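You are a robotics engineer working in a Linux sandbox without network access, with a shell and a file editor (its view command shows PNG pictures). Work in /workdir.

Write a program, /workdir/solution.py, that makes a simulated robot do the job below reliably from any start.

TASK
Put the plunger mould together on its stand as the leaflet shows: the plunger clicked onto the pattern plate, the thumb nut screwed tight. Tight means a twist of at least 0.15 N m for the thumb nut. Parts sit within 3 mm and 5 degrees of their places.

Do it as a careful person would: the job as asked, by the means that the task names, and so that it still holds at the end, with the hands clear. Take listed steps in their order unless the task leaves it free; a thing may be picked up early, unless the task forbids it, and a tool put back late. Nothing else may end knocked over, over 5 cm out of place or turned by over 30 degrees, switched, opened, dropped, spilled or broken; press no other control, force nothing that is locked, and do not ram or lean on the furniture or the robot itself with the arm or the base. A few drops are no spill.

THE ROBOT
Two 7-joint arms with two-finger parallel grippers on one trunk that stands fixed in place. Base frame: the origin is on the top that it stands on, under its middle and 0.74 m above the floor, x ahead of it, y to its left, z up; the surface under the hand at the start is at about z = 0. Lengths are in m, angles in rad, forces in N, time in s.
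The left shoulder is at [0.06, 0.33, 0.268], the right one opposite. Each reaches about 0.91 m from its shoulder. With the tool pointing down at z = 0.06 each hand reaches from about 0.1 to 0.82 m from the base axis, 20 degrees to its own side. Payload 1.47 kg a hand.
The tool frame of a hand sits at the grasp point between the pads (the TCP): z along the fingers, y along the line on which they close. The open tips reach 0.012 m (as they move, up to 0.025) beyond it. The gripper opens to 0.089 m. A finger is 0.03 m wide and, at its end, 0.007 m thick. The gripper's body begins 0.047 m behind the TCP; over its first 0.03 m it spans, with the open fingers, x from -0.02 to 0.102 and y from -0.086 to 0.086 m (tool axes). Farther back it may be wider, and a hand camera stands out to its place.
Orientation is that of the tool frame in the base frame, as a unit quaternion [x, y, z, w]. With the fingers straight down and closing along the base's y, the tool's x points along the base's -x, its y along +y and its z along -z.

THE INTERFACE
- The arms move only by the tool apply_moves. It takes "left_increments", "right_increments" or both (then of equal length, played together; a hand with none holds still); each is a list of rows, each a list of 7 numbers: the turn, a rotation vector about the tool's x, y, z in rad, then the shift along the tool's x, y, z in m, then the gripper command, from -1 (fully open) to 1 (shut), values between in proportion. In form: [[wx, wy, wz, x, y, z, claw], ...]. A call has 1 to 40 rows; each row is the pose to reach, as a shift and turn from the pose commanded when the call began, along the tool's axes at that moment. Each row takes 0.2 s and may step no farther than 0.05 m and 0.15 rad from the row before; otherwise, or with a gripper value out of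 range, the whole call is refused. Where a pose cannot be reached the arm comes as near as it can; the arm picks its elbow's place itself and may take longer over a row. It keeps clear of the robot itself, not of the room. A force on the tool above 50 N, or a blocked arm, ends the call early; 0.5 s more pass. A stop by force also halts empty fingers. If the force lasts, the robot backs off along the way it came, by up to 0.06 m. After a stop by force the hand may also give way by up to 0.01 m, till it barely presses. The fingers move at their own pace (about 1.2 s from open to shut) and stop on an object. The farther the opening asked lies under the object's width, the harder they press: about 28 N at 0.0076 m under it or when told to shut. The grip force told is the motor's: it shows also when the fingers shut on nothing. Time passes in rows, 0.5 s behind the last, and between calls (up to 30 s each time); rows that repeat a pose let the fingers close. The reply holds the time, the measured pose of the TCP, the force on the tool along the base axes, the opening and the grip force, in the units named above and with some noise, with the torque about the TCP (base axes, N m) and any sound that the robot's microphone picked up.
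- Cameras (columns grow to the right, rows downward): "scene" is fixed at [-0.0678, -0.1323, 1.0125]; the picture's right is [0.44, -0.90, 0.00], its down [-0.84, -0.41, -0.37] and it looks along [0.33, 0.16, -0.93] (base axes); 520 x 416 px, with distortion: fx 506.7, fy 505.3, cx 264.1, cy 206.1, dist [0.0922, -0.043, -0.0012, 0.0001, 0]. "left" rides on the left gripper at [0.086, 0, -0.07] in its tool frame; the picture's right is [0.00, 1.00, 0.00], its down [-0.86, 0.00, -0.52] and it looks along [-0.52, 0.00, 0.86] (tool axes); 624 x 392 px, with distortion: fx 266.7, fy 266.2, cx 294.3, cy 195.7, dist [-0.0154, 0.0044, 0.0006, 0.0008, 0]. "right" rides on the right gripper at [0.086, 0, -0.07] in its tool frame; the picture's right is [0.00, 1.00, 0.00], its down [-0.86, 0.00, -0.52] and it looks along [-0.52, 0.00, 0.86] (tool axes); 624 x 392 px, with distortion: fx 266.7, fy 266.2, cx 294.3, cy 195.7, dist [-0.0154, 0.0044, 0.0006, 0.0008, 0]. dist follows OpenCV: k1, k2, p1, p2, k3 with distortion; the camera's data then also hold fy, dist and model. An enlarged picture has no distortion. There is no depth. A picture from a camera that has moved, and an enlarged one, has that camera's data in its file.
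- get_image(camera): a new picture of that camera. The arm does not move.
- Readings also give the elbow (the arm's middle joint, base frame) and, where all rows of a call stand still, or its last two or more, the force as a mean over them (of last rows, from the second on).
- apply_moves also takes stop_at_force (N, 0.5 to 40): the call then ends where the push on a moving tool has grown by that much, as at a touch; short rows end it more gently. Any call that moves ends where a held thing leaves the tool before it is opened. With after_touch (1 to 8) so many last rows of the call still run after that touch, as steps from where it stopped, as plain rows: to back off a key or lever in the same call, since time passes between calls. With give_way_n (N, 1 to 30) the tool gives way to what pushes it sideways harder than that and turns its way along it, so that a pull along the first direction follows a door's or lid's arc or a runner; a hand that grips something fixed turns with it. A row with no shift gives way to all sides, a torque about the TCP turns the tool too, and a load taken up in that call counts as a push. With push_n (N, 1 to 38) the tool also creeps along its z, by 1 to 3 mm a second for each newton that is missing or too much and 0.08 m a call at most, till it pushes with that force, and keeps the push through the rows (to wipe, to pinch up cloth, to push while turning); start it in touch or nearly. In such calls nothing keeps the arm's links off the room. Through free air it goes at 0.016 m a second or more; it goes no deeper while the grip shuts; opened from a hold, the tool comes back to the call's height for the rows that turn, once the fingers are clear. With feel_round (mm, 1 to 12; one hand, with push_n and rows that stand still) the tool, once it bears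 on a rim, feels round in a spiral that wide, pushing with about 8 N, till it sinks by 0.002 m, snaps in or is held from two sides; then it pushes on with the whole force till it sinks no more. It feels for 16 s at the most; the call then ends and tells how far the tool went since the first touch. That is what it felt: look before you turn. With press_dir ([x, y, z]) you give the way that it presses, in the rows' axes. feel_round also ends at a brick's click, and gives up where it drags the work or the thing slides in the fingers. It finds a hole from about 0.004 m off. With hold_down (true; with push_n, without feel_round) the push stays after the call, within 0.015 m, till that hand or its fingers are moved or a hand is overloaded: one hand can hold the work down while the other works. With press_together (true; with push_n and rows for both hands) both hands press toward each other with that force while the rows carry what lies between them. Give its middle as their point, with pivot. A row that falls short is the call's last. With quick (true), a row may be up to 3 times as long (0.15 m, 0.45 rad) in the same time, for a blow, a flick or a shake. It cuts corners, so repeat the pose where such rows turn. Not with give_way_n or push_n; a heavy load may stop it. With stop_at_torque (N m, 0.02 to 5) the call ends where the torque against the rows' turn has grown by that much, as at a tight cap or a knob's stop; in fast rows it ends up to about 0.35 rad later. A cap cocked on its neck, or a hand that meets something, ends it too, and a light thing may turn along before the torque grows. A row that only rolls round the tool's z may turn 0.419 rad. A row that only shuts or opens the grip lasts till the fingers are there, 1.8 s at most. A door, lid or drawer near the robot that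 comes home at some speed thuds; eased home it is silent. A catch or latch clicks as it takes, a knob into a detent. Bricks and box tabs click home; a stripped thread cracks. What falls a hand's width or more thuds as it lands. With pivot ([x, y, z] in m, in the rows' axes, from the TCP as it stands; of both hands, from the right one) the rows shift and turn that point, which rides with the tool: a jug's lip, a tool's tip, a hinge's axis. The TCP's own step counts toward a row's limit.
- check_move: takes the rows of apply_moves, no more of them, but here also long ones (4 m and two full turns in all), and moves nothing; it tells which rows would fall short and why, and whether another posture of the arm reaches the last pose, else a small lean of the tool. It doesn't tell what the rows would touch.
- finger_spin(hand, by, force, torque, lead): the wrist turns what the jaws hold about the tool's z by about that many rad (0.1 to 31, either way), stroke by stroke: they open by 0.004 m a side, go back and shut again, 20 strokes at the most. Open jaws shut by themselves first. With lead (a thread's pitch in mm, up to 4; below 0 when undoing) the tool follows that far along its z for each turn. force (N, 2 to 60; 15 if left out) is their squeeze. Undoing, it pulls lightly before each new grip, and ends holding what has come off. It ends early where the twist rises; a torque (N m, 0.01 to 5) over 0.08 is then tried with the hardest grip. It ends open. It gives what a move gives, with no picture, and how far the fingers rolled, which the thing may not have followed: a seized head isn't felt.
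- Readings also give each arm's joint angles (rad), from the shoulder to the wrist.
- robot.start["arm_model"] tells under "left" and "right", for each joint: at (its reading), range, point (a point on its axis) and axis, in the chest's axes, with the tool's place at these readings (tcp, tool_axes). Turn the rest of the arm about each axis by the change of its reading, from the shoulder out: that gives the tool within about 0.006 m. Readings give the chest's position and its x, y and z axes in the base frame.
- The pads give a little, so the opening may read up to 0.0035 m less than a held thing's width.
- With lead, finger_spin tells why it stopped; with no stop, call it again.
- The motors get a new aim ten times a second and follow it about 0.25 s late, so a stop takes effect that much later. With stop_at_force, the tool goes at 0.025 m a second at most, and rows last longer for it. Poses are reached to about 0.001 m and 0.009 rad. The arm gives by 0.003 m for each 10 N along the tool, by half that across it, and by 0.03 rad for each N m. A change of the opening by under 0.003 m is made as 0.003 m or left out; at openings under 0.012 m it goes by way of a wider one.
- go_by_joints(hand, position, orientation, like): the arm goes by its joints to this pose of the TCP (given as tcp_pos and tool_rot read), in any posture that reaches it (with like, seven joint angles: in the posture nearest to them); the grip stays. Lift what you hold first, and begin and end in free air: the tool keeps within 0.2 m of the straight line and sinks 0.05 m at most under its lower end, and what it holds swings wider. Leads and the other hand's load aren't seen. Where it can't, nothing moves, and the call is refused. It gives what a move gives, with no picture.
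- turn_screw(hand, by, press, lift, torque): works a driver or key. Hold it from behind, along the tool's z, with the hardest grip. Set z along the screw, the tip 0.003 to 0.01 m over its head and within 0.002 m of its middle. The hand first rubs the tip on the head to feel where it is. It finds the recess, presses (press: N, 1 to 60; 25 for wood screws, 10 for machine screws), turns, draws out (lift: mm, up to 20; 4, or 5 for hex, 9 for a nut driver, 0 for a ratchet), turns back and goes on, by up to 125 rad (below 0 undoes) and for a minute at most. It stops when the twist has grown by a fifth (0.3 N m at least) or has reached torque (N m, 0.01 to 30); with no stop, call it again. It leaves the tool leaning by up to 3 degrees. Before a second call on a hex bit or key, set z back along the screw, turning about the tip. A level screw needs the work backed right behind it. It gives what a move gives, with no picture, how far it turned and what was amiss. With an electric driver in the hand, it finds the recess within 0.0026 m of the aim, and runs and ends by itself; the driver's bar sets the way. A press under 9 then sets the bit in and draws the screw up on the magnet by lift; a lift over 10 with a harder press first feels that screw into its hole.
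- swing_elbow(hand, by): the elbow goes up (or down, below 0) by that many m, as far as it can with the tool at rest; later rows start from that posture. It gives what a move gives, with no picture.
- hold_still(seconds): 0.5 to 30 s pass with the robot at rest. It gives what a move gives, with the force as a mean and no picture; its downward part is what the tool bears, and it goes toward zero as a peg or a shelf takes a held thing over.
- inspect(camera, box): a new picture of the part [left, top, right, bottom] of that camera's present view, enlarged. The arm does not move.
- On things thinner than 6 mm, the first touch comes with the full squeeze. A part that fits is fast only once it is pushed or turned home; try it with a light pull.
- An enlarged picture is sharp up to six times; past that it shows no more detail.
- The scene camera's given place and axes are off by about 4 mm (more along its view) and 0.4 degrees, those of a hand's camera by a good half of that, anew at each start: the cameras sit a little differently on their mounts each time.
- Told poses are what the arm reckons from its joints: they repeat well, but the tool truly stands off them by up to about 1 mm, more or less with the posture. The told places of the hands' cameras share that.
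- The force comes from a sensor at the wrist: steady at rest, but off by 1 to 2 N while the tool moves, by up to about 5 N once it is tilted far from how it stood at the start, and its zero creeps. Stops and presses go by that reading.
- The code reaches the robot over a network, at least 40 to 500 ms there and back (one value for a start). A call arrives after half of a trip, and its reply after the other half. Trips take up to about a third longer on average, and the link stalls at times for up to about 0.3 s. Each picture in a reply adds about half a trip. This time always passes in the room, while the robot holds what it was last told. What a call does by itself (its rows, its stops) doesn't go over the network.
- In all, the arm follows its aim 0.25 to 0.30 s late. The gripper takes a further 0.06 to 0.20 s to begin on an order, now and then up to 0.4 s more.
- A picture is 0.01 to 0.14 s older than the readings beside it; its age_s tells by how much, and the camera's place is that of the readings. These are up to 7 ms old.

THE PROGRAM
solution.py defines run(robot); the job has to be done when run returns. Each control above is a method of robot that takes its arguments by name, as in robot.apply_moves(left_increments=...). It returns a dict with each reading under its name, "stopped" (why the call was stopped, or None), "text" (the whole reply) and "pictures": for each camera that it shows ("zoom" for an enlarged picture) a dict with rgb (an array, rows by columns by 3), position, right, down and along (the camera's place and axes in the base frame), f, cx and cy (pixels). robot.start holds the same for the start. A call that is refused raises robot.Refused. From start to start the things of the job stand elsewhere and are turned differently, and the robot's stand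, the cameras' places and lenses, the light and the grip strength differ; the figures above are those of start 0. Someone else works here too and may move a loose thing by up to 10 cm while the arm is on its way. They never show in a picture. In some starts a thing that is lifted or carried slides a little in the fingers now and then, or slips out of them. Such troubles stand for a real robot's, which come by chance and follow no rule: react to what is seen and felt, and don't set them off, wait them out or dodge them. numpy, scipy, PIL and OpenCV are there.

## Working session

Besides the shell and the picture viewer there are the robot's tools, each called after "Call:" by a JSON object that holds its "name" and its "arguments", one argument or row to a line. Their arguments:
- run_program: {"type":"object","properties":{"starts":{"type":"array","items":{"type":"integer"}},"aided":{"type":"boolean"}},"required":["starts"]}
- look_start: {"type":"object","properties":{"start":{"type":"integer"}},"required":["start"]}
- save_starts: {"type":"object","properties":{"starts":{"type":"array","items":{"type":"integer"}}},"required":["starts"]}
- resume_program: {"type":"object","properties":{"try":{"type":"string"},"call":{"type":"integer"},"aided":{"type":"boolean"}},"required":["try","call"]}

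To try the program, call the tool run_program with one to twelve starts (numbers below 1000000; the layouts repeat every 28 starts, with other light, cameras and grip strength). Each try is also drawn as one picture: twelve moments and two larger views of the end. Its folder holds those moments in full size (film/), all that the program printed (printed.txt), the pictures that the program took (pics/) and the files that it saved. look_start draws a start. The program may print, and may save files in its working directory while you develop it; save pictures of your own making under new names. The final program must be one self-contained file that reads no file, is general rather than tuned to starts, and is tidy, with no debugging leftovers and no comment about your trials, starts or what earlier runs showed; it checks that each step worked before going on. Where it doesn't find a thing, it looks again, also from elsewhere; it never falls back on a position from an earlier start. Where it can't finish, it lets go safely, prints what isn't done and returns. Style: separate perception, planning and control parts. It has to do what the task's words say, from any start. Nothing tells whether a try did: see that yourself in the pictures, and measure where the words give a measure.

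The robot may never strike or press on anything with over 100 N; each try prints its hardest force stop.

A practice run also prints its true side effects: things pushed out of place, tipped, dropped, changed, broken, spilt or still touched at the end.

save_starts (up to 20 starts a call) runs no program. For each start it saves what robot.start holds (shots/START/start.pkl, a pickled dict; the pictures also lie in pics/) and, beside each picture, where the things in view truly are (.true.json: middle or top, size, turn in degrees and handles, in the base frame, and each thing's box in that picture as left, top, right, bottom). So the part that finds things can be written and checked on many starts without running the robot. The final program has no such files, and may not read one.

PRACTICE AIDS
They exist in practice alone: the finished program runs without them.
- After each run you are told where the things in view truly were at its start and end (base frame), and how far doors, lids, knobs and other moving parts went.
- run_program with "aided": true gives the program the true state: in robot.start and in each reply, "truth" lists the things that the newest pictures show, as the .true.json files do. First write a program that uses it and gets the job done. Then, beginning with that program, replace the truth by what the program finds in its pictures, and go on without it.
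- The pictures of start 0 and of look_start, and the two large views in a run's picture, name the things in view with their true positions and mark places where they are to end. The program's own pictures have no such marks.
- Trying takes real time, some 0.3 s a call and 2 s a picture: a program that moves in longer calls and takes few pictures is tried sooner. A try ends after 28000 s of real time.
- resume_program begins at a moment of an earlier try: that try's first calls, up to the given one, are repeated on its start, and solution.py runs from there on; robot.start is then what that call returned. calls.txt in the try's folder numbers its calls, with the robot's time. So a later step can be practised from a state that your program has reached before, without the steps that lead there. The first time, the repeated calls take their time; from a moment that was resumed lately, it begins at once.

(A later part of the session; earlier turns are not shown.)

```bash
cd /workdir && cat src/25_fit.py src/27_measure.py src/30_kin.py
```

```text
# =============================================================================
# Perception: measuring close up, by fitting edges
# =============================================================================

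def along_polygon(corners, spacing=0.0012):
    """Points on a closed polygon's sides, and the sides' directions."""
    sides = [(np.linspace(a, b, 2 * int(np.clip(norm(b - a) / spacing, 1, 30)) + 1)[1::2], unit(b - a))
             for a, b in zip(corners, np.roll(corners, -1, 0))]
    return np.concatenate([points for points, _ in sides]), np.concatenate([way + 0 * points for points, way in sides])


def edges_of(thing, eye):
    """Points on a thing's edges and on its outline from the eye, with the edges' directions."""
    kind = thing.kind
    eye = (eye - place_of(thing.frame)) @ thing.frame[:3, :3]
    rings = [kind.ring(*corner) for corner in kind.outline]
    polygons = [ring for ring, corner in zip(rings, kind.outline_mm) if corner not in kind.blunt_mm] + kind.holes()
    for (low, high), corner in zip(itertools.pairwise(rings), kind.outline_mm):
        if high[0, 2] - low[0, 2] > 0.005 and corner not in kind.blunt_mm:
            aside = np.arctan2(np.cross(eye, low - eye)[:, 2], -(low - eye)[:, :2] @ eye[:2])
            polygons += [np.array([low[i], high[i]]) for i in (range(4) if kind.sides else (aside.argmin(), aside.argmax()))]
    found = [along_polygon(polygon) if len(polygon) > 2 else [half[:len(half) // 2] for half in along_polygon(polygon)]
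             for polygon in polygons]
    points, ways = (np.concatenate(column) for column in zip(*found))
    return carry(thing.frame, points), ways @ thing.frame[:3, :3].T


def unobstructed(points, eye, things):
    """Which points the eye sees past the things."""
    rays = points[:, None] + unit(eye - points)[:, None] * np.r_[0.0005, 0.001, np.arange(0.002, 0.15, 0.002)][:, None]
    return ~np.any([thing.contains(rays, 0.00015).any(1) for thing in things] + [points[:, 2] < -0.004], 0)


def finger_blocks(tool, gap):
    """The fingers as things, a little oversize."""
    finger = Kind("finger", "", ((20, 0), (20, 70)), sides=(0.017, 0.008))
    return [Thing(finger, tool @ shift([0, side * (gap / 2 + 0.0072), finger_reach(gap) - 0.069])) for side in (-1, 1)]


class Slopes:
    """How fast a picture's colours change, across any direction."""

    def __init__(self, picture, coils=0):
        """With coils, their pitch in pixels, a wire coil is first filled in to a solid body."""
        self.picture = picture
        colour = picture.log_colour(0.9)
        channels = np.dstack([colour.mean(-1), colour[..., 0] - colour[..., 1], colour[..., 2] - colour[..., 1]])
        if coils:
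            busy = np.hypot(*np.gradient(channels[..., 0]))
            disc = cv2.getStructuringElement(cv2.MORPH_ELLIPSE, (int(coils) | 1,) * 2)
            filled = cv2.morphologyEx(np.minimum(busy / 0.03, 1), cv2.MORPH_CLOSE, disc)
            filled = cv2.morphologyEx(filled, cv2.MORPH_OPEN, disc)
            channels = np.dstack([cv2.GaussianBlur(filled, (0, 0), 1.2) * 0.4] * 3)
        self.down, self.right = (np.ascontiguousarray(slope) for slope in np.gradient(channels, axis=(0, 1)))

    def across(self, pixels, normals):
        """The slope at pixels (n, k, 2) along their normals (n, 2)."""
        return norm(sample(self.right, pixels) * normals[:, None, :1] + sample(self.down, pixels) * normals[:, None, 1:])

    def lay(self, points, ways):
        """The pixels of edge points, and the edges' normals there."""
        pixels = self.picture.project(points)
        return pixels, unit(self.picture.project(points + 1e-4 * ways) - pixels)[:, ::-1] * (1, -1)

    def best_slide(self, points, ways, reach):
        """The shift in pixels, up to reach, that lays most points on edges, and how well."""
        pixels, normals = self.lay(points, ways)
        best = np.zeros(2)
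        for span, step, stride in ((reach, 2, max(1, len(points) // 150)), (2, 1, 1)):
            slides = best + np.array(list(itertools.product(np.arange(-(span // step), span // step + 1) * step, repeat=2)))
            slope = self.across(pixels[::stride, None] + slides, normals[::stride])
            merit = (slope ** 2 / (slope ** 2 + 0.02 ** 2)).mean(0)
            best = slides[merit.argmax()]
        return merit.max(), best

    def nearest(self, pixels, normals, reach):
        """For each point, how far along its normal the likeliest edge lies, and that edge's slope."""
        offsets = np.arange(-2 * reach, 2 * reach + 0.1, 0.5)
        slope = self.across(pixels[:, None] + offsets[:, None] * normals[:, None], normals)
        before, here, after = slope[:, :-2], slope[:, 1:-1], slope[:, 2:]
        merit = (here >= before) * (here > after) * here / (here + 0.02) * np.exp(-0.5 * (offsets[1:-1] / reach) ** 2)
        peak = np.arange(len(pixels)), merit.argmax(1)
        fraction = 0.5 * (before - after)[peak] / np.minimum((before - 2 * here + after)[peak], -1e-9)
        return offsets[1:-1][peak[1]] + 0.5 * np.clip(fraction, -1, 1), here[peak] * (merit[peak] > 0)


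def fit_edges(slopes, model, pivot, doubts, reach, starts=np.zeros((1, 6))):
    """The motion that lays a model on a picture's edges, and the share of its edges that are then found.

    The model gives its visible edge points for a motion. The pivot is a frame, and doubts says how far the model
    may have shifted along (m) and turned about (rad) its axes. The search goes reach (m) sideways from each start.
    """
    picture = slopes.picture
    reach = int(reach * picture.focal[0] / picture.depth(place_of(pivot))) + 1

    def motion(state):
        return pivot @ shift(state[:3]) @ turn(state[3:]) @ inverse(pivot)

    def visible(state, border):
        points, ways = model(motion(state))
        keep = picture.inside(picture.project(points), border) & (norm(np.cross(ways, unit(points - picture.position))) > 0.1)
        return points[keep], ways[keep]

    def refined(state, start, points, normals, offsets, weights):
        here = picture.project(points)
        back = carry(inverse(motion(state)), points)
        rates = np.array([np.sum((picture.project(carry(motion(state + step), back)) - here) * normals, 1) / 1e-5
                          for step in 1e-5 * np.eye(6)]).T
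        weights = weights * min(1.0, 60 / max(weights.sum(), 1))
        prior = 1 / np.maximum(doubts, 1e-6) ** 2
        return state + np.linalg.solve(rates.T * weights @ rates + np.diag(prior), rates.T * weights @ offsets - prior * (state - start))

    tries = []
    for start in starts:
        points, ways = visible(start, 0)
        if len(points) > 15:
            tries.append((*slopes.best_slide(points, ways, reach), start, points, ways))
    if not tries:
        return np.eye(4), 0.0
    _, slide, start, points, ways = max(tries, key=lambda found: found[0])
    normals = slopes.lay(points, ways)[1]
    state = refined(start, start, points, normals, normals @ slide, np.ones(len(points)))
    for window in (4, 3, 3, 2, 1.5, 1.5):
        points, ways = visible(state, 4)
        if len(points) < 15:
            return np.eye(4), 0.0
        pixels, normals = slopes.lay(points, ways)
        offsets, slope = slopes.nearest(pixels, normals, window)
        weights = slope ** 2 / (slope ** 2 + 0.012 ** 2) / (1 + (offsets / (0.6 * window)) ** 2)
        state = refined(state, start, points, normals, offsets, weights)
    return motion(state), np.mean((np.abs(offsets) < 1.6) & (slope > 0.008))


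def measure(picture, things, blockers, pivot, doubts, reach, starts=np.zeros((1, 6))):
    """The motion that brings things, as one body, to where a close picture shows them; and how well they fit."""
    def model(motion):
        moved = [thing.moved(motion) for thing in things]
        points, ways = (np.concatenate(column) for column in zip(*(edges_of(thing, picture.position) for thing in moved)))
        keep = unobstructed(points, picture.position, moved + blockers)
        return points[keep], ways[keep]

    coils = 0.0032 * picture.focal[0] / picture.depth(things[0].middle) if things[0].kind is SPRING else 0
    return fit_edges(Slopes(picture, coils), model, pivot, np.asarray(doubts), reach, starts)



# Edges of an open finger in the tool frame, with y counted from its pad (mm).
FINGER_EDGES = (((15.1, 2.5, 11.2), (15.1, 6, 11.2)), ((11.1, -.12, 11.27), (-9.9, -.08, 11.27)),
                ((-12.9, -.63, 7.3), (-12.9, -.67, -15.7)), ((15.1, 7.35, 9.3), (15.1, 7.37, .3)))
GOOD_FIT = 0.5


def camera_mount(pictures, gap):
    """Where a hand's camera truly sits, from the open fingers in pictures with different backgrounds."""
    edges = np.array(FINGER_EDGES) / 1000 + Y * gap / 2
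    edges = np.r_[edges, edges * (1, -1, 1)]
    points = np.concatenate([np.linspace(a, b, 12) for a, b in edges])
    ways = np.repeat(unit(edges[:, 1] - edges[:, 0]), 12, 0)
    brightest = Picture({**pictures[0], "rgb": np.max([data["rgb"] for data in pictures], 0) + 100.0}, CAMERA)
    starts = np.arange(-0.0105, 0.011, 0.0015)[:, None] * np.r_[unit(Z * 0.012 - place_of(CAMERA)), 0, 0, 0]
    motion, share = fit_edges(Slopes(brightest), lambda motion: (carry(motion, points), ways @ motion[:3, :3].T),
                              shift(Z * 0.012), np.array([0.004] * 3 + [0.002] * 3), 0.008, starts)
    return inverse(motion) @ CAMERA if share > 0.7 else CAMERA


def steps(axis, values):
    """Starts for a fit that differ in one of its six figures."""
    return np.outer(values, np.eye(6)[axis])


def measure_resting(picture, part, blockers):
    """A part on the table, or None if it is not about there."""
    turns = part.kind.sides or part.rest not in (UPRIGHT, UPSIDE_DOWN)
    starts = steps(5, (0, -0.08, 0.08, -0.16, 0.16) if turns else (0, -0.2, 0.2, 0.4) if part.kind.lobes else (0,))
    doubts = (0.01, 0.01, 0.0005, 0.003, 0.003, 0.2 if turns or part.kind.lobes else 0)
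    motion, share = measure(picture, [part], blockers, shift(part.middle), doubts, 0.013, starts)
    return part.moved(motion) if share > GOOD_FIT else None


def measure_held(picture, part, tool, gap, blockers):
    """A part between the pads, where it may have slid or swung; or None."""
    pads = tool @ shift(Z * (finger_reach(gap) - 0.01))
    starts = np.r_[steps(4, (0, -0.1, 0.1, -0.2, 0.2)), steps(2, (0.004, 0.008))]
    doubts = (0.004, 0.0005, 0.004, 0.004, 0.03, 0.004)
    motion, share = measure(picture, [part], blockers + finger_blocks(tool, gap), pads, doubts, 0.008, starts)
    return part.moved(motion) if share > GOOD_FIT else None


def measure_mould(picture, parts, blockers, reach):
    """How far parts of the mould stand aside of where they were thought to be, or None."""
    top = max((part.top for part in parts), key=lambda point: point[2])
    motion, share = measure(picture, parts, blockers, shift(top), (0.01, 0.01, 0.0005, 0.003, 0.003, 0), reach)
    return (carry(motion, [top])[0] - top) * (1, 1, 0) if share > GOOD_FIT else None


def measure_height(picture, part, blockers):
    """A part on the mould's axis at the height at which it sits, or None."""
    doubts = (0.0007, 0.0007, 0.01, 0.01, 0.01, 0.1 if part.kind.sides or part.kind.lobes else 0)
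    motion, share = measure(picture, [part], blockers, shift(part.middle), doubts, 0.002, steps(2, np.arange(0, 0.031, 0.003)))
    return part.moved(motion) if share > GOOD_FIT else None


def measure_yaw(picture, part, blockers, period):
    """A bar or the square shank as it is turned about the mould's axis, or None."""
    motion, share = measure(picture, [part], blockers, shift(part.middle), (0.001, 0.001, 0.0005, 0.003, 0.003, 0.2), 0.001,
                            steps(5, np.linspace(-period / 2, period / 2, round(period / 0.09), endpoint=False)))
    return part.moved(motion) if share > GOOD_FIT else None

# =============================================================================
# Planning: the robot's body, the free room, paths and grips
# =============================================================================

FULL_GAP = 0.089
# Capsules (link, end, end, radius) of the right arm with all joints at zero, from its foot.
LINKS = (
    (0, (0, 0, .03), (0, 0, .16), .05), (1, (0, 0, .21), (0, 0, .267), .05),
    (2, (0, -.01, .267), (0, .06, .267), .05), (2, (0, .07, .3), (0, .07, .36), .047),
    (2, (0, .03, .38), (0, 0, .39), .047), (3, (0, 0, .43), (.0525, 0, .56), .047),
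    (4, (.0525, -.035, .56), (.0525, -.065, .56), .045), (4, (.03, -.065, .59), (-.025, -.06, .65), .043),
    (4, (-.025, -.02, .665), (-.025, 0, .76), .042), (5, (-.025, -.03, .795), (-.025, -.06, .83), .037),
    (5, (-.025, -.06, .867), (-.025, -.06, .9035), .037), (6, (-.025, 0, .9035), (-.101, 0, .9035), .041),
    (6, (-.101, 0, .94), (-.101, 0, .975), .041))
# Balls (x, y, z, radius) of the gripper's body and camera in the tool frame.
HAND_BODY = (
    (0, 0, -.135, .043), (0, .045, -.165, .018), (0, -.045, -.165, .018),
    (0, .03, -.105, .032), (0, -.03, -.105, .032), (0, .035, -.068, .023), (0, -.035, -.068, .023),
    (0, 0, -.068, .023), (-.04, .015, -.102, .025), (-.04, -.015, -.102, .025),
    (.05, 0, -.115, .02), (.072, 0, -.098, .02), (.09, 0, -.077, .027))
# Capsules (end, end, radius) of the mast between the arms.
MAST = (((0, 0, -.03), (0, 0, .02), .052), ((0, 0, .04), (0, 0, .09), .035), ((-.08, 0, .12), (-.08, 0, .12), .03),
        ((-.08, .012, .1), (.07, .012, .1), .017), ((-.08, -.012, .1), (.07, -.012, .1), .017),
        ((0, 0, .1), (-.12, 0, .7), .025), ((-.13, 0, .8), (-.13, 0, .8), .11))


def finger_reach(gap):
    """How far the fingertips reach beyond the TCP at an opening."""
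    return np.sqrt(0.055 ** 2 - (gap / 2 - 0.0089) ** 2) - 0.03


def finger_balls(gap):
    """Balls (x, y, z, radius) of the fingers and their knuckles in the tool frame."""
    tip, half = finger_reach(gap), gap / 2
    one = [(x, half + .004, tip - back, .007) for x in (-.009, 0, .009) for back in (.007, .019)]
    one += [(x, half + .007, tip - .034, .011) for x in (-.006, .006)]
    one += [(0, half + .013, tip - .055, .018), (0, half + .022, tip - .076, .021)]
    return np.array(one + [(x, -y, z, r) for x, y, z, r in one])


class Chain:
    """The kinematics of one arm, and the balls that stand for its links."""

    def __init__(self, start, hand):
        model = start["arm_model"][hand]
        chest = pose(np.transpose(start["chest axes"]), start["chest position"])
        self.limits = np.array(model["range"])
        self.points = carry(chest, model["point"])
        self.axes = unit(np.array(model["axis"]) @ chest[:3, :3].T)
        tool = chest @ pose(np.transpose(model["tool_axes"]), model["tcp"])
        to_zero = self.frames(-np.array(model["at"]))
        self.points = carry(to_zero[:7], self.points[:, None])[:, 0]
        self.axes = np.einsum("kij,kj->ki", to_zero[:7, :3, :3], self.axes)
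        self.tool_at_zero = to_zero[7] @ tool
        self.foot = self.points[0] * (1, 1, 0)
        self.sense = np.sign(self.axes[0, 2])
        balls = [(link, *(point * (1, self.sense, 1) + self.foot), radius) for link, a, b, radius in LINKS
                 for point in np.linspace(a, b, 1 + int(np.ceil(norm(np.subtract(a, b)) / 0.045)))]
        self.ball_links = np.array([ball[0] for ball in balls])
        self.link_balls = np.array([ball[1:] for ball in balls])

    def frames(self, joints):
        """How each link has moved away from its place at zero: (..., 8, 4, 4)."""
        skew = np.cross(np.eye(3), self.axes[:, None])
        angle = joints[..., None, None]
        steps = np.zeros(joints.shape + (4, 4))
        steps[..., :3, :3] = np.eye(3) + np.sin(angle) * skew + (1 - np.cos(angle)) * (skew @ skew)
        steps[..., :3, 3] = self.points - (steps[..., :3, :3] @ self.points[..., None])[..., 0]
        steps[..., 3, 3] = 1
        frames = np.empty(joints.shape[:-1] + (8, 4, 4))
        frames[..., 0, :, :] = np.eye(4)
        for i in range(7):
            frames[..., i + 1, :, :] = frames[..., i, :, :] @ steps[..., i, :, :]
        return frames

    def tool(self, joints):
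        return self.frames(joints)[..., 7, :, :] @ self.tool_at_zero

    def balls(self, joints, tool_balls):
        """Centres (..., n, 3) and radii (n) of the links' balls, followed by those given in the tool frame."""
        frames = self.frames(joints)
        own = frames[..., self.ball_links, :3, :]
        links = (own[..., :3] @ self.link_balls[:, :3, None])[..., 0] + own[..., 3]
        hand = carry(frames[..., 7, :, :] @ self.tool_at_zero, tool_balls[:, :3])
        return np.concatenate([links, hand], -2), np.r_[self.link_balls[:, 3], tool_balls[:, 3]]

    def slack(self, joints):
        """The least distance of any joint from its limits."""
        return np.minimum(joints - self.limits[:, 0], self.limits[:, 1] - joints).min(-1)

    def solve(self, targets, joints, elbow=None, rounds=8):
        """Postures (n, 7) near the given ones that reach the targets, and whether they do.

        With elbow, the elbow is also drawn that far aside of the arm's upright plane.
        """
        joints = np.array(joints, float)
        aside = unit(np.cross(Z, self.wrist(targets) - self.foot))
        for i in range(rounds + 1):
            frames = self.frames(joints)
            tool = frames[:, 7] @ self.tool_at_zero
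            points = (frames[:, :7, :3, :3] @ self.points[..., None])[..., 0] + frames[:, :7, :3, 3]
            axes = (frames[:, :7, :3, :3] @ self.axes[..., None])[..., 0]
            twist = np.cross(np.swapaxes(tool[:, :3, :3], 1, 2), np.swapaxes(targets[:, :3, :3], 1, 2)).sum(1) / 2
            miss = np.c_[place_of(targets) - place_of(tool), 0.3 * twist]
            if i == rounds:
                break
            rates = np.concatenate([np.cross(axes, place_of(tool)[:, None] - points), 0.3 * axes], -1)
            if elbow is not None and i < rounds - 4:
                swing = np.einsum("nkj,nj->nk", np.cross(axes, points[:, 3:4] - points), aside) * (np.arange(7) < 3)
                rates = np.concatenate([rates, 0.5 * swing[..., None]], -1)
                miss = np.c_[miss, 0.5 * (elbow - np.sum((points[:, 3] - self.foot) * aside, -1))]
            gram = np.swapaxes(rates, 1, 2) @ rates + (2e-5 + 0.02 * np.sum(miss ** 2, -1))[:, None, None] * np.eye(miss.shape[1])
            step = (rates @ np.linalg.solve(gram, miss[..., None]))[..., 0]
            joints += step / np.maximum(1, np.abs(step).max(-1, keepdims=True) / 0.5)
        aligned = np.einsum("nij,nij->n", tool[:, :3, :3], targets[:, :3, :3]) > 2.9
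        return joints, aligned & (norm(miss) < 5e-4)

    def wrist(self, targets):
        return place_of(targets) - 0.247 * axis_of(targets)

    def postures(self, targets, elbows=(0, -.07, .07, -.14, .14, -.2, .2)):
        """All sorts of postures for the targets: (index of the target, joints)."""
        offset = self.wrist(targets) - self.foot
        bearing = np.arctan2(offset[:, 1], offset[:, 0]) * self.sense
        bends = (1.1, -0.7) if axis_of(targets)[:, 2].max() > -0.8 else (1.1,)
        index, elbow, bend = np.array(list(itertools.product(range(len(targets)), elbows, bends))).T
        index = index.astype(int)
        seeds = np.zeros((len(index), 7))
        seeds[:, 0], seeds[:, 3], seeds[:, 5] = bearing[index], 1.9, bend
        seeds[:, 1] = np.clip(2.5 * (norm(offset[index, :2]) - 0.38), -0.9, 0.9)
        seeds[:, 1] += 0.15 * np.sign(seeds[:, 1])
        roll = inverse(self.tool(seeds)) @ targets[index]
        seeds[:, 6] = self.sense * np.arctan2(roll[:, 1, 0] - roll[:, 0, 1], roll[:, 0, 0] + roll[:, 1, 1])
        joints, reached = self.solve(targets[index], seeds, elbow, rounds=18)
        joints = wrap(joints)
        return index[reached], joints[reached]
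```

```bash
cd /workdir && cat src/35_plan.py src/40_sites.py
```

```text
def balls_along(capsules, spacing):
    return np.array([(*point, radius) for a, b, radius in capsules
                     for point in np.linspace(a, b, 1 + int(np.ceil(norm(np.subtract(a, b)) / (spacing * radius))))])


def balls_of(thing):
    """Balls (x, y, z, radius) that fill a thing."""
    kind = thing.kind
    if kind.sides:
        size = min(kind.sides[1], 0.013)
        balls = [(x, y, kind.height / 2, 1.15 * size) for x in np.linspace(size - kind.sides[0], kind.sides[0] - size, 5)
                 for y in np.unique(np.linspace(size - kind.sides[1], kind.sides[1] - size, 3))]
    else:
        balls = []
        for (radius, low), (_, high) in itertools.pairwise(kind.outline):
            size = min(radius, max((high - low) / 2, 0.007))
            if high - low > 0.003:
                heights = np.linspace(low, high, 2 * int(np.ceil((high - low) / size / 1.5)) + 1)[1::2]
                count = 1 if size > 0.9 * radius else int(np.ceil(4 * (radius - size) / size)) + 3
                balls += [(*point, size) for height in heights for point in circle(radius - size, height, count)]
    balls = np.array(balls)
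    return np.c_[carry(thing.frame, balls[:, :3]), balls[:, 3]]


def posts_of(thing):
    """Upright cylinders (x, y, radius, top) on the table that cover a thing."""
    if thing.kind.sides or 0.3 < thing.tilt < np.pi - 0.3:
        top = 0.03 if thing.kind is BLOCK else 0
        return [(x, y, radius, max(z + radius, top)) for x, y, z, radius in balls_of(thing)]
    return [(*piece.mean(0)[:2], norm(piece[:, :2] - piece.mean(0)[:2]).max(), piece[:, 2].max()) for piece in thing.pieces()]


def gaps_between(centres, radii, balls):
    """The least gap of each stack of balls (n, k, 3) to the other balls."""
    square = np.sum(centres ** 2, -1)[..., None] + np.sum(balls[:, :3] ** 2, -1) - 2 * centres @ balls[:, :3].T
    return (np.sqrt(np.maximum(square, 0)) - radii[:, None] - balls[:, 3]).min((1, 2))


class Room:
    """Tells how clear postures of one arm are, with its opening and load, of all that it must not touch."""

    def __init__(self, chain, table, things, gap=FULL_GAP, load=None, other_arm=np.zeros((0, 4))):
        self.chain, self.table = chain, table
        self.posts = np.array([post for thing in things for post in posts_of(thing)] + [(0, 0, 0, 0)])
        self.tool_balls = np.vstack([HAND_BODY, finger_balls(gap)] + ([] if load is None else [balls_of(load)]))
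        other_foot = chain.foot * (1, -1, 1)
        self.robot = np.vstack([balls_along(MAST, 0.9) + (0, 0, 0, 0.012), other_arm + (0, 0, 0, 0.02),
                                balls_along([(other_foot, other_foot + 0.3 * Z, 0.07)], 0.7), (*chain.foot, 0.07)])
        links = np.r_[chain.ball_links, np.full(len(self.tool_balls), 7)]
        self.moving = links >= 2
        self.bulky = np.arange(len(links)) < len(chain.ball_links) + len(HAND_BODY)
        self.pairs = np.nonzero((links[None] - links[:, None] >= 3) & (links[None] >= 5))

    def gaps(self, joints):
        """For postures (n, 7): the gaps to spare toward the things, toward the table top, and toward all else."""
        if len(joints) > 200:
            return np.concatenate([self.gaps(part) for part in np.array_split(joints, len(joints) // 100)], 1)
        centres, radii = self.chain.balls(joints, self.tool_balls)
        a, b = self.pairs
        rest = [(norm(centres[:, a] - centres[:, b]) - radii[a] - radii[b]).min(1) - 0.008]
        centres, radii, bulky = centres[:, self.moving], radii[self.moving], self.bulky[self.moving]
        rest += [gaps_between(centres, radii, self.robot), (self.table.easel_distance(centres) - radii).min(1) - 0.015]
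        rest += [(distance + (0.01 if wall else 0.2) - centres @ normal - radii).min(1) for normal, distance, wall in self.table.edges]
        rest += [(centres[..., 2] - radii)[:, bulky].min(1) - 0.006]
        aside = np.hypot(centres[..., :1] - self.posts[:, 0], centres[..., 1:2] - self.posts[:, 1]) - self.posts[:, 2]
        over = centres[..., 2:] - self.posts[:, 3]
        things = (np.hypot(np.maximum(aside, 0), np.maximum(over, 0)).min(2) - radii - 0.004 * bulky).min(1) - 0.002
        return np.array([things, (centres[..., 2] - radii).min(1), np.min(rest, 0)])

    def travel_gap(self, joints):
        """The gap to spare on the move, when the table and its things get a wider berth."""
        return (self.gaps(joints) - [[0.012], [0.025], [0]]).min(0)

    def clear_between(self, a, b, least):
        centres, _ = self.chain.balls(np.linspace(a, b, 5), self.tool_balls)
        steps = 2 + int(norm(np.diff(centres, axis=0)).max(1).sum() / 0.012)
        postures = np.linspace(a, b, steps + 1)[1:-1]
        return self.travel_gap(postures[steps // 2 % 6::6] if steps > 12 else postures).min() >= least and (
            steps <= 12 or self.travel_gap(postures).min() >= least)


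def joint_distance(a, b):
    return norm((a - b) * (1, 1, 0.8, 0.8, 0.6, 0.6, 0.25))


def resting_postures(chain):
    """Postures with the hand high and pointing down, all round the arm's foot."""
    spots = [shift(chain.foot + reach * heading(bearing) + height * Z) @ turn(Z * bearing) @ turn(Y * np.pi)
             for reach in (0.22, 0.3, 0.4) for bearing in np.radians(np.arange(-160, 161, 20)) for height in (0.22, 0.32, 0.45)]
    _, joints = chain.postures(np.array(spots), (0, -0.1, 0.1))
    return joints[chain.slack(joints) > 0.15]


def find_path(room, start, goal, resting, random):
    """Postures from start to goal with clear straight joint moves between them, or None."""
    chain = room.chain
    ends = np.array([start, goal])
    allowed = np.minimum(room.travel_gap(ends) - 0.002, 0)
    lifted, reached = chain.solve(np.concatenate([shift(Z * rise) @ chain.tool(ends) for rise in (0.04, 0.08, 0.14, 0.2)]),
                                  np.tile(ends, (4, 1)))
    lifted = lifted[reached]
    rolled = [np.c_[lifted[:, :6], np.full(len(lifted), end[6])] for end in ends]
    for count in (0, 40, 150, 400):
        share = random.random((2 * count, 1))
        between = start + share * (goal - start)
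        loose = between[:count] + random.normal(size=(count, 7)) * random.uniform(0.1, 0.8, (count, 1))
        high = np.c_[resting[random.integers(len(resting), size=count), :6], between[count:, 6]]
        nodes = np.vstack([lifted, *rolled, loose, high])
        nodes = np.vstack([ends, nodes[(chain.slack(nodes) > 0.05) & (room.travel_gap(nodes) > 0.01)]])
        lengths = joint_distance(nodes[:, None], nodes[None]) + 0.15
        checked = set()
        while len(checked) < 30 + 2 * count:
            _, before = dijkstra(lengths, indices=1, return_predecessors=True)
            if before[0] < 0:
                break
            route = [0]
            while route[-1] != 1:
                route.append(before[route[-1]])
            for a, b in itertools.pairwise(route):
                if (a, b) not in checked:
                    checked.add((a, b))
                    if not room.clear_between(nodes[a], nodes[b], min(allowed[0] * (a == 0), allowed[1] * (b == 1))):
                        lengths[a, b] = lengths[b, a] = 0
                        break
            else:
                return nodes[route]
    return None


@dataclass(frozen=True)
class Grip:
    """A way to take a part between the pads, which close across its axis."""
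    slant: float        # degrees between the fingers and its axis; below 0 the camera is toward its top
    height: float       # the point on its axis that the pads take
    width: float
    cost: float = 0.0

    @property
    def opening(self):
        return min(self.width + 0.016, FULL_GAP)

    def tool_in_part(self, part):
        """The tool's pose in the part's frame, with the fingers' lower corner just off the table."""
        tilt = part.rest
        lean = wrap(np.radians(abs(self.slant)) - tilt)
        room = place_of(part.kind.resting((0, 0), 0, tilt))[2] + self.height * np.cos(tilt) - 0.002
        across = np.clip(0.5 * room / max(abs(np.sin(lean)), 1e-6), 0.0045, 0.015)
        inset = min((room - across * abs(np.sin(lean))) / max(np.cos(lean), 0.1), 0.014)
        flip = 1 if self.slant >= 0 else -1
        pads = shift([-flip * np.sign(lean) * (0.015 - across), 0, inset - finger_reach(self.width)])
        return shift(Z * self.height) @ turn(Y * (np.pi - np.radians(abs(self.slant)))) @ turn(Z * np.pi * (flip < 0)) @ pads


def grips(height, width, *slants):
    """Grips at the slants to either side, dearer in the order given."""
    return tuple(Grip(side * slant, height, width, 0.8 * rank) for rank, slant in enumerate(slants) for side in ((1, -1) if slant else (1,)))


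# The grips that put a part on the mould, and further ones that only move it or stand it up.
FITTING_GRIPS = {
    PLATE: grips(0.008, 0.047, 0, 12, 22), PLUNGER: grips(0.06, 0.010, 0), BARREL: (Grip(30, 0.056, 0.055), Grip(-30, 0.056, 0.055, 1.5)),
    SPRING: grips(0.036, 0.0156, 0, 15, 30), COLLAR: grips(0.007, 0.024, 0, 12, 22), HANDLE: grips(0.009, 0.022, 0),
    NUT: grips(0.014, 0.0265, 0)}
MOVING_GRIPS = {
    PLATE: grips(0.008, 0.047, 35), PLUNGER: grips(0.05, 0.010, 47, 65, 80, 30),
    BARREL: grips(0.056, 0.055, 0) + grips(0.045, 0.055, 45, 65), SPRING: grips(0.03, 0.0156, 45, 65),
    COLLAR: grips(0.007, 0.024, 35), HANDLE: grips(0.009, 0.022, 15, 30), NUT: grips(0.012, 0.0265, 15, 30)}
YAWS = np.radians(np.arange(0, 360, 15))
STROKE = np.pi / 2      # how far the wrist rolls at a time to turn the nut, or at most to match the handle to its square


def turns_of(part):
    """The part in each yaw that looks the same and leaves the same side up."""
    count = 2 if part.kind.sides else 24 if part.rest in (UPRIGHT, UPSIDE_DOWN) else 1
    return [Thing(part.kind, part.frame @ turn(Z * 2 * np.pi * k / count)) for k in range(count)]


def looking_at(tool, point, sight):
    """The tool's pose, shifted so that the point lies at sight in its frame."""
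    return pose(tool[:3, :3], point - tool[:3, :3] @ sight)


def placing(load, goal, tool):
    """The tool's pose that has the load, given in its frame, at the goal. A round load's yaw is left as in tool."""
    if load.kind.sides:
        return goal.frame @ inverse(load.frame)
    tool = turn(np.cross(axis_of(tool @ load.frame), axis_of(goal.frame))) @ tool
    return shift(goal.middle - load.moved(tool).middle) @ tool


def corners_of(thing):
    return np.concatenate(thing.pieces())


def line_to_part(part, tool):
    """The poses to look at a part from, to hover over it and to take it."""
    nearest = ((corners_of(part) - part.middle) @ axis_of(tool)).min()
    look = looking_at(tool, part.middle, np.array([0.005, 0, 0.07 - nearest]))
    look[2, 3] = max(look[2, 3], tool[2, 3] + 0.05)
    return np.array([look, shift(Z * 0.03) @ tool, tool])


def line_to_seat(part, tool, top, gap):
    """The poses to look past the load at the mould's top from, to hover over it and to let go of the part."""
    load = carry(inverse(tool), corners_of(part)) - place_of(CAMERA)
    depth = load[:, 2].max() + 0.04
    sight = place_of(CAMERA) + (max(np.max(load[:, 0] / load[:, 2]) * depth + 0.03, -0.05), 0, depth)
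    fingertips = carry(tool, [(x, 0, finger_reach(gap)) for x in (-0.015, 0.015)])[:, 2].min()
    seat = place_of(part.frame)[2]
    rise = max(top[2] + 0.012 - seat, max(top[2], seat + part.kind.height) + 0.016 - fingertips)
    return np.array([looking_at(tool, top, sight), shift(Z * rise) @ tool, tool])


def line_to_handle(handle, slant):
    """The poses in which a hand comes up to the handle's end from the side, and holds it clear of the nut."""
    lean = np.radians(abs(slant))
    corner = np.array([-0.016, 0, HANDLE.height - 0.001 - 0.014 / np.tan(lean)])
    flip = 1 if slant > 0 else -1
    tool = (handle.frame @ shift(corner) @ turn(Y * (np.pi - lean)) @ turn(Z * np.pi * (flip < 0))
            @ shift([flip * 0.015, 0, -finger_reach(0.022)]))
    back = handle.frame[:3, 0] * -1
    return np.array([shift(0.065 * back + 0.015 * Z) @ tool, shift(0.03 * back) @ tool, tool])


@dataclass(frozen=True, eq=False)
class Site:
    """A line of tool poses to a part, the first to look from and the last to act at, and the postures along it."""
    hand: str
    part: Thing
    poses: np.ndarray
    postures: np.ndarray
    cost: float


def follow_lines(lines, travel_room, work_room, now, roll):
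    """The ways in which an arm can follow lines of poses (n, k, 4, 4): (index of the line, postures, cost).

    At the end the wrist rolls on by roll.
    """
    chain = work_room.chain
    index, joints = chain.postures(lines[:, 0])
    keep = chain.slack(joints) > 0.15
    if keep.any():
        keep[keep] = travel_room.travel_gap(joints[keep]) > 0
    index, trail = index[keep], joints[keep][:, None]
    cost = 0.15 * joint_distance(trail[:, 0], now)
    worst = np.ones((3, len(index)))
    stops = [lines[:, leg] + share * (lines[:, leg + 1] - lines[:, leg]) for leg in range(lines.shape[1] - 1) for share in (1 / 3, 2 / 3, 1)]
    stops += [lines[:, -1] @ turn(Z * angle) for angle in np.linspace(0, roll, 1 + int(np.ceil(roll / 0.4)))[1:]]
    for targets in stops:
        if not len(index):
            return []
        joints, reached = chain.solve(targets[index], trail[:, -1], rounds=5)
        things, top, rest = work_room.gaps(joints)
        slack, stride = chain.slack(joints), joint_distance(joints, trail[:, -1])
        keep = reached & (things > 0) & (top > -0.002) & (rest > 0) & (slack > 0.15) & (stride < 0.45)
        worst = np.minimum(worst, [things / 0.012, rest / 0.05, slack / 0.6])[:, keep]
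        index, trail, cost = index[keep], np.concatenate([trail, joints[:, None]], 1)[keep], (cost + 2 * stride ** 2)[keep]
    cost = cost + 3 * ((1 - worst) ** 2).sum(0) + 0.15 * np.abs(trail[:, -1, 4]) + 0.3 * (np.abs(trail[:, -1, 5]) < 0.25)
    return list(zip(index, trail, cost))


@dataclass(eq=False)
class Body:
    """An arm as it stands."""
    chain: Chain
    joints: np.ndarray
    gap: float
    load: Thing = None      # in the tool frame

    def balls(self, joints=None, fingers=True):
        """Balls (x, y, z, radius) that fill it, as it stands or in all the given postures."""
        tool_balls = [HAND_BODY] + [finger_balls(self.gap)] * fingers + ([balls_of(self.load)] if self.load else [])
        centres, radii = self.chain.balls(np.atleast_2d(self.joints if joints is None else joints), np.vstack(tool_balls))
        return np.c_[centres.reshape(-1, 3), np.tile(radii, len(centres))]


@dataclass(eq=False)
class World:
    """What stands where: the loose things, and the stand with the parts put on it so far; both by their kind."""
    table: Table
    loose: dict
    mould: dict

    def things(self):
        return [*self.loose.values(), *self.mould.values()]

    def top(self):
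        """The highest point on the mould's axis."""
        highest = max(self.mould.values(), key=lambda part: part.top[2])
        return highest.top

    def shift_mould(self, by, but=None):
        self.mould = {kind: part if kind is but else part.moved(shift(by)) for kind, part in self.mould.items()}

    def off_centre(self):
        """How far the parts stand aside of the stand's axis."""
        return (self.top() - self.mould[STAND].top) * (1, 1, 0)

    def seated(self, kind, yaw=0.0):
        """A part where it belongs."""
        return Thing(kind, shift([*self.top()[:2], SEAT[kind]]) @ turn(Z * yaw))


@dataclass(frozen=True)
class Transfer:
    """One hand takes a part at one site and leaves it at another: on the mould, or on the table for now."""
    grip: Grip
    pick: Site
    drop: Site
    final: bool

    @property
    def cost(self):
        return self.grip.cost + self.pick.cost + self.drop.cost


def other(hand):
    return HANDS[hand == HANDS[0]]


def cheapest(options):
    return min(options, key=lambda option: option.cost, default=None)


class Planner:
    """Chooses hands, grips, sites and paths."""
    EASY = 6.0      # a transfer that costs no more is taken without looking for a way by the table

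    def __init__(self, bodies, world):
        self.bodies, self.world = bodies, world
        self.resting = {hand: resting_postures(body.chain) for hand, body in bodies.items()}
        self.random = np.random.default_rng(0)
        self.shunned = []       # postures that the robot would not take

    def room(self, hand, other_arm):
        body = self.bodies[hand]
        return Room(body.chain, self.world.table, self.world.things(), body.gap, body.load, other_arm)

    def path(self, hand, goal):
        """Postures that lead an arm to a goal, past the other arm; or None."""
        room = self.room(hand, self.bodies[other(hand)].balls())
        return find_path(room, self.bodies[hand].joints, goal, self.resting[hand], self.random)

    def retreats(self, hand, postures):
        """Postures in which an arm is out of the way of the other arm's postures, the nearest first."""
        body, busy = self.bodies[hand], self.bodies[other(hand)]
        taken = busy.balls(np.vstack([postures, busy.joints]))
        if gaps_between(body.balls()[None, :, :3], body.balls()[:, 3], busy.balls(postures))[0] > 0.07:
            return [body.joints]
        options = np.array([body.joints] + [np.r_[joints[:6], roll] for joints in self.resting[hand] for roll in (-1.6, 1.6)])
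        gap = self.room(hand, taken).travel_gap(options)
        cost = joint_distance(options, body.joints) - 40 * np.minimum(gap, 0.07)
        return [options[i] for i in np.argsort(cost) if gap[i] > 0][:12:3]

    def lookouts(self, hand):
        """High postures, in a random order, in which the wrist can roll all the way round."""
        room = self.room(hand, self.bodies[other(hand)].balls())
        return [joints for joints in self.random.permutation(self.resting[hand])
                if room.chain.tool(joints)[2, 3] > 0.3 and room.chain.tool(joints)[0, 3] > 0.15 and self.can_roll(hand, joints)]

    def can_roll(self, hand, joints):
        room = self.room(hand, self.bodies[other(hand)].balls())
        return room.travel_gap(np.array([np.r_[joints[:6], roll] for roll in np.linspace(-3, 3, 13)])).min() > 0

    def shun(self, site):
        self.shunned.append((site.hand, site.postures[-1]))

    def sites(self, hand, parts, lines, gap, touched=(), load=None, roll=0.0, other_arm=np.zeros((0, 4))):
        """The sites at which a hand can work along one of the lines to the parts, the easiest first."""
        body, things = self.bodies[hand], self.world.things()
        travel_room = Room(body.chain, self.world.table, [t for t in things if not load or t.kind is not load.kind], gap, load, other_arm)
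        work_room = Room(body.chain, self.world.table, [t for t in things if t.kind not in touched], gap, None, other_arm)
        if not load:
            travel_room = Room(body.chain, self.world.table, things + parts[:1], gap, None, other_arm)
        found = [Site(hand, parts[i], lines[i], trail, cost) for i, trail, cost in follow_lines(np.array(lines), travel_room, work_room, body.joints, roll)]
        return sorted((site for site in found if not any(
            hand == who and joint_distance(site.postures, joints).min() < 0.3 for who, joints in self.shunned)), key=lambda site: site.cost)

    def pick_sites(self, hand, part, grip, load=None):
        """Where a hand takes a part from the table or the mould, or with a load puts it on the table."""
        parts = turns_of(part) if not load else [Thing(part.kind, turned_about(part.frame, Z * yaw, part.middle)) for yaw in YAWS]
        in_part = inverse(load.frame) if load else grip.tool_in_part(part)
        under = self.world.mould if place_of(part.frame)[2] > 0.04 + part.kind.radius else ()
        return self.sites(hand, parts, [line_to_part(turned, turned.frame @ in_part) for turned in parts], grip.opening, (part.kind, *under), load)

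    def seat_sites(self, hand, grip, load):
        """Where a hand puts its load on the mould."""
        parts = [self.world.seated(load.kind, yaw) for yaw in YAWS]
        lines = [line_to_seat(part, part.frame @ inverse(load.frame), self.world.top(), grip.opening) for part in parts]
        return self.sites(hand, parts, lines, grip.opening, (load.kind, *self.world.mould), load, STROKE * (load.kind in (HANDLE, NUT)))

    def free_spots(self, kind, hands):
        """Places on the table with room round them, the handiest for the hands first."""
        spots = np.array([(x, y, 0) for x in np.arange(0.0, 0.62, 0.02) for y in np.arange(-0.6, 0.6, 0.02)])
        posts = np.array([post for thing in self.world.things() if thing.kind is not kind for post in posts_of(thing)]
                         + [(0, 0, 0.1, 1)] + [(*body.chain.foot[:2], 0.12, 1) for body in self.bodies.values()])
        room = np.min([(norm(spots[:, None, :2] - posts[:, :2]) - posts[:, 2] - 0.3 * np.minimum(posts[:, 3], 0.1)).min(1),
                       self.world.table.easel_distance(spots) - 0.04, -self.world.table.beyond(spots) - 0.08], 0) - kind.radius
        cost = sum((norm(spots - self.bodies[hand].chain.foot) - 0.36) ** 2 for hand in hands) * 10 - 6 * np.minimum(room, 0.07)
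        chosen = []
        for i in np.argsort(cost):
            if room[i] > 0.012 and all(norm(spots[i] - spot) > 0.07 for spot in chosen):
                chosen.append(spots[i])
        return chosen[:10]

    def transfer(self, part):
        """The next move of a part: onto the mould if a hand can do that easily, else to where one can."""
        kind = part.kind
        upright = Thing(kind, np.eye(4))
        seats = {(hand, grip): cheapest(self.seat_sites(hand, grip, Thing(kind, inverse(grip.tool_in_part(upright)))))
                 for hand in HANDS for grip in FITTING_GRIPS[kind]}
        seats = {way: site for way, site in seats.items() if site}
        if not seats:
            raise Trouble(f"no hand can bring the {kind.name} to the mould")

        def fitting(thing):
            return cheapest(Transfer(grip, pick, seat, True) for (hand, grip), seat in seats.items()
                            for pick in self.pick_sites(hand, thing, grip)[:1])

        direct = fitting(part) if part.rest == UPRIGHT else None
        if direct and direct.cost < self.EASY:
            return direct
        fitter = min(seats, key=lambda way: seats[way].cost + way[1].cost)[0]
        picks = [(grip, pick) for hand in HANDS for grip in FITTING_GRIPS[kind] + MOVING_GRIPS[kind]
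                 if abs(np.radians(abs(grip.slant)) - part.rest) < 1.1 for pick in self.pick_sites(hand, part, grip)[:1]]
        picks = sorted(picks, key=lambda way: way[0].cost + way[1].cost)[:5]
        best_cost, best = direct.cost - 2 if direct else np.inf, direct
        for rank, spot in enumerate(self.free_spots(kind, [fitter] + [pick.hand for _, pick in picks[:1]])):
            if best is not direct and (rank > 3 or best_cost < 2 * self.EASY):
                break
            there = Thing(kind, kind.resting(spot))
            onward = fitting(there)
            for grip, pick in picks if onward else ():
                load = Thing(kind, inverse(grip.tool_in_part(part)))
                for drop in self.pick_sites(pick.hand, there, grip, load)[:1]:
                    relay = Transfer(grip, pick, drop, False)
                    if relay.cost + onward.cost < best_cost:
                        best_cost, best = relay.cost + onward.cost, relay
        if best is None:
            raise Trouble(f"no hand can take the {kind.name}")
        return best

    def aside(self, hand, grip):
        """A site at which a hand can put its load down."""
        load = self.bodies[hand].load
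        lean = angle_between(axis_of(self.bodies[hand].chain.tool(self.bodies[hand].joints) @ load.frame), Z)
        for tilt in sorted(load.kind.tilts, key=lambda rest: abs(rest - lean)):
            for spot in self.free_spots(load.kind, [hand]):
                for site in self.pick_sites(hand, Thing(load.kind, load.kind.resting(spot, 0, tilt)), grip, load)[:1]:
                    return site
        raise Trouble(f"there is no room to put the {load.kind.name} down")

    def is_clear(self, hand):
        """Whether a hand is clear of the table and its things."""
        things, top, _ = self.room(hand, np.zeros((0, 4))).gaps(self.bodies[hand].joints[None])
        return things[0] > 0.008 and top[0] > 0.02

    def tightening(self, handle_yaw):
        """The sites of the hand that holds the handle and of the one that turns the nut; the handle may turn for them."""
        grip = FITTING_GRIPS[NUT][0]
        nuts = turns_of(self.world.mould[NUT])
        lines = [line_to_part(nut, nut.frame @ grip.tool_in_part(nut)) for nut in nuts]
        handles = [self.world.seated(HANDLE, handle_yaw + yaw) for yaw in YAWS]
        holds = [replace(site, cost=site.cost + dear + 0.3 * (abs(wrap(site.part.yaw - handle_yaw, np.pi)) > 0.01))
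                 for hand in HANDS for slant, dear in ((90, 0.1), (75, 0), (60, 0.3), (-90, 1))
                 for site in self.sites(hand, handles, [line_to_handle(handle, slant) for handle in handles], 0.04, self.world.mould)[:12]]
        best_cost, best, tried = np.inf, None, []
        for hold in sorted(holds, key=lambda site: site.cost):
            if hold.cost > best_cost - 1 or len(tried) > (15 if best else 60):
                break
            if any(hold.hand == site.hand and joint_distance(hold.postures[-1], site.postures[-1]) < 0.35 for site in tried):
                continue
            tried.append(hold)
            holder = replace(self.bodies[hold.hand], gap=0.04, load=None).balls(hold.postures[::3], fingers=False)
            for twist in self.sites(other(hold.hand), nuts, lines, grip.opening, self.world.mould, None, STROKE, holder - (0, 0, 0, 0.012))[:1]:
                if hold.cost + twist.cost < best_cost:
                    best_cost, best = hold.cost + twist.cost, (hold, twist)
        if best is None:
            raise Trouble("the two hands cannot reach the handle and the nut together")
        return best
```

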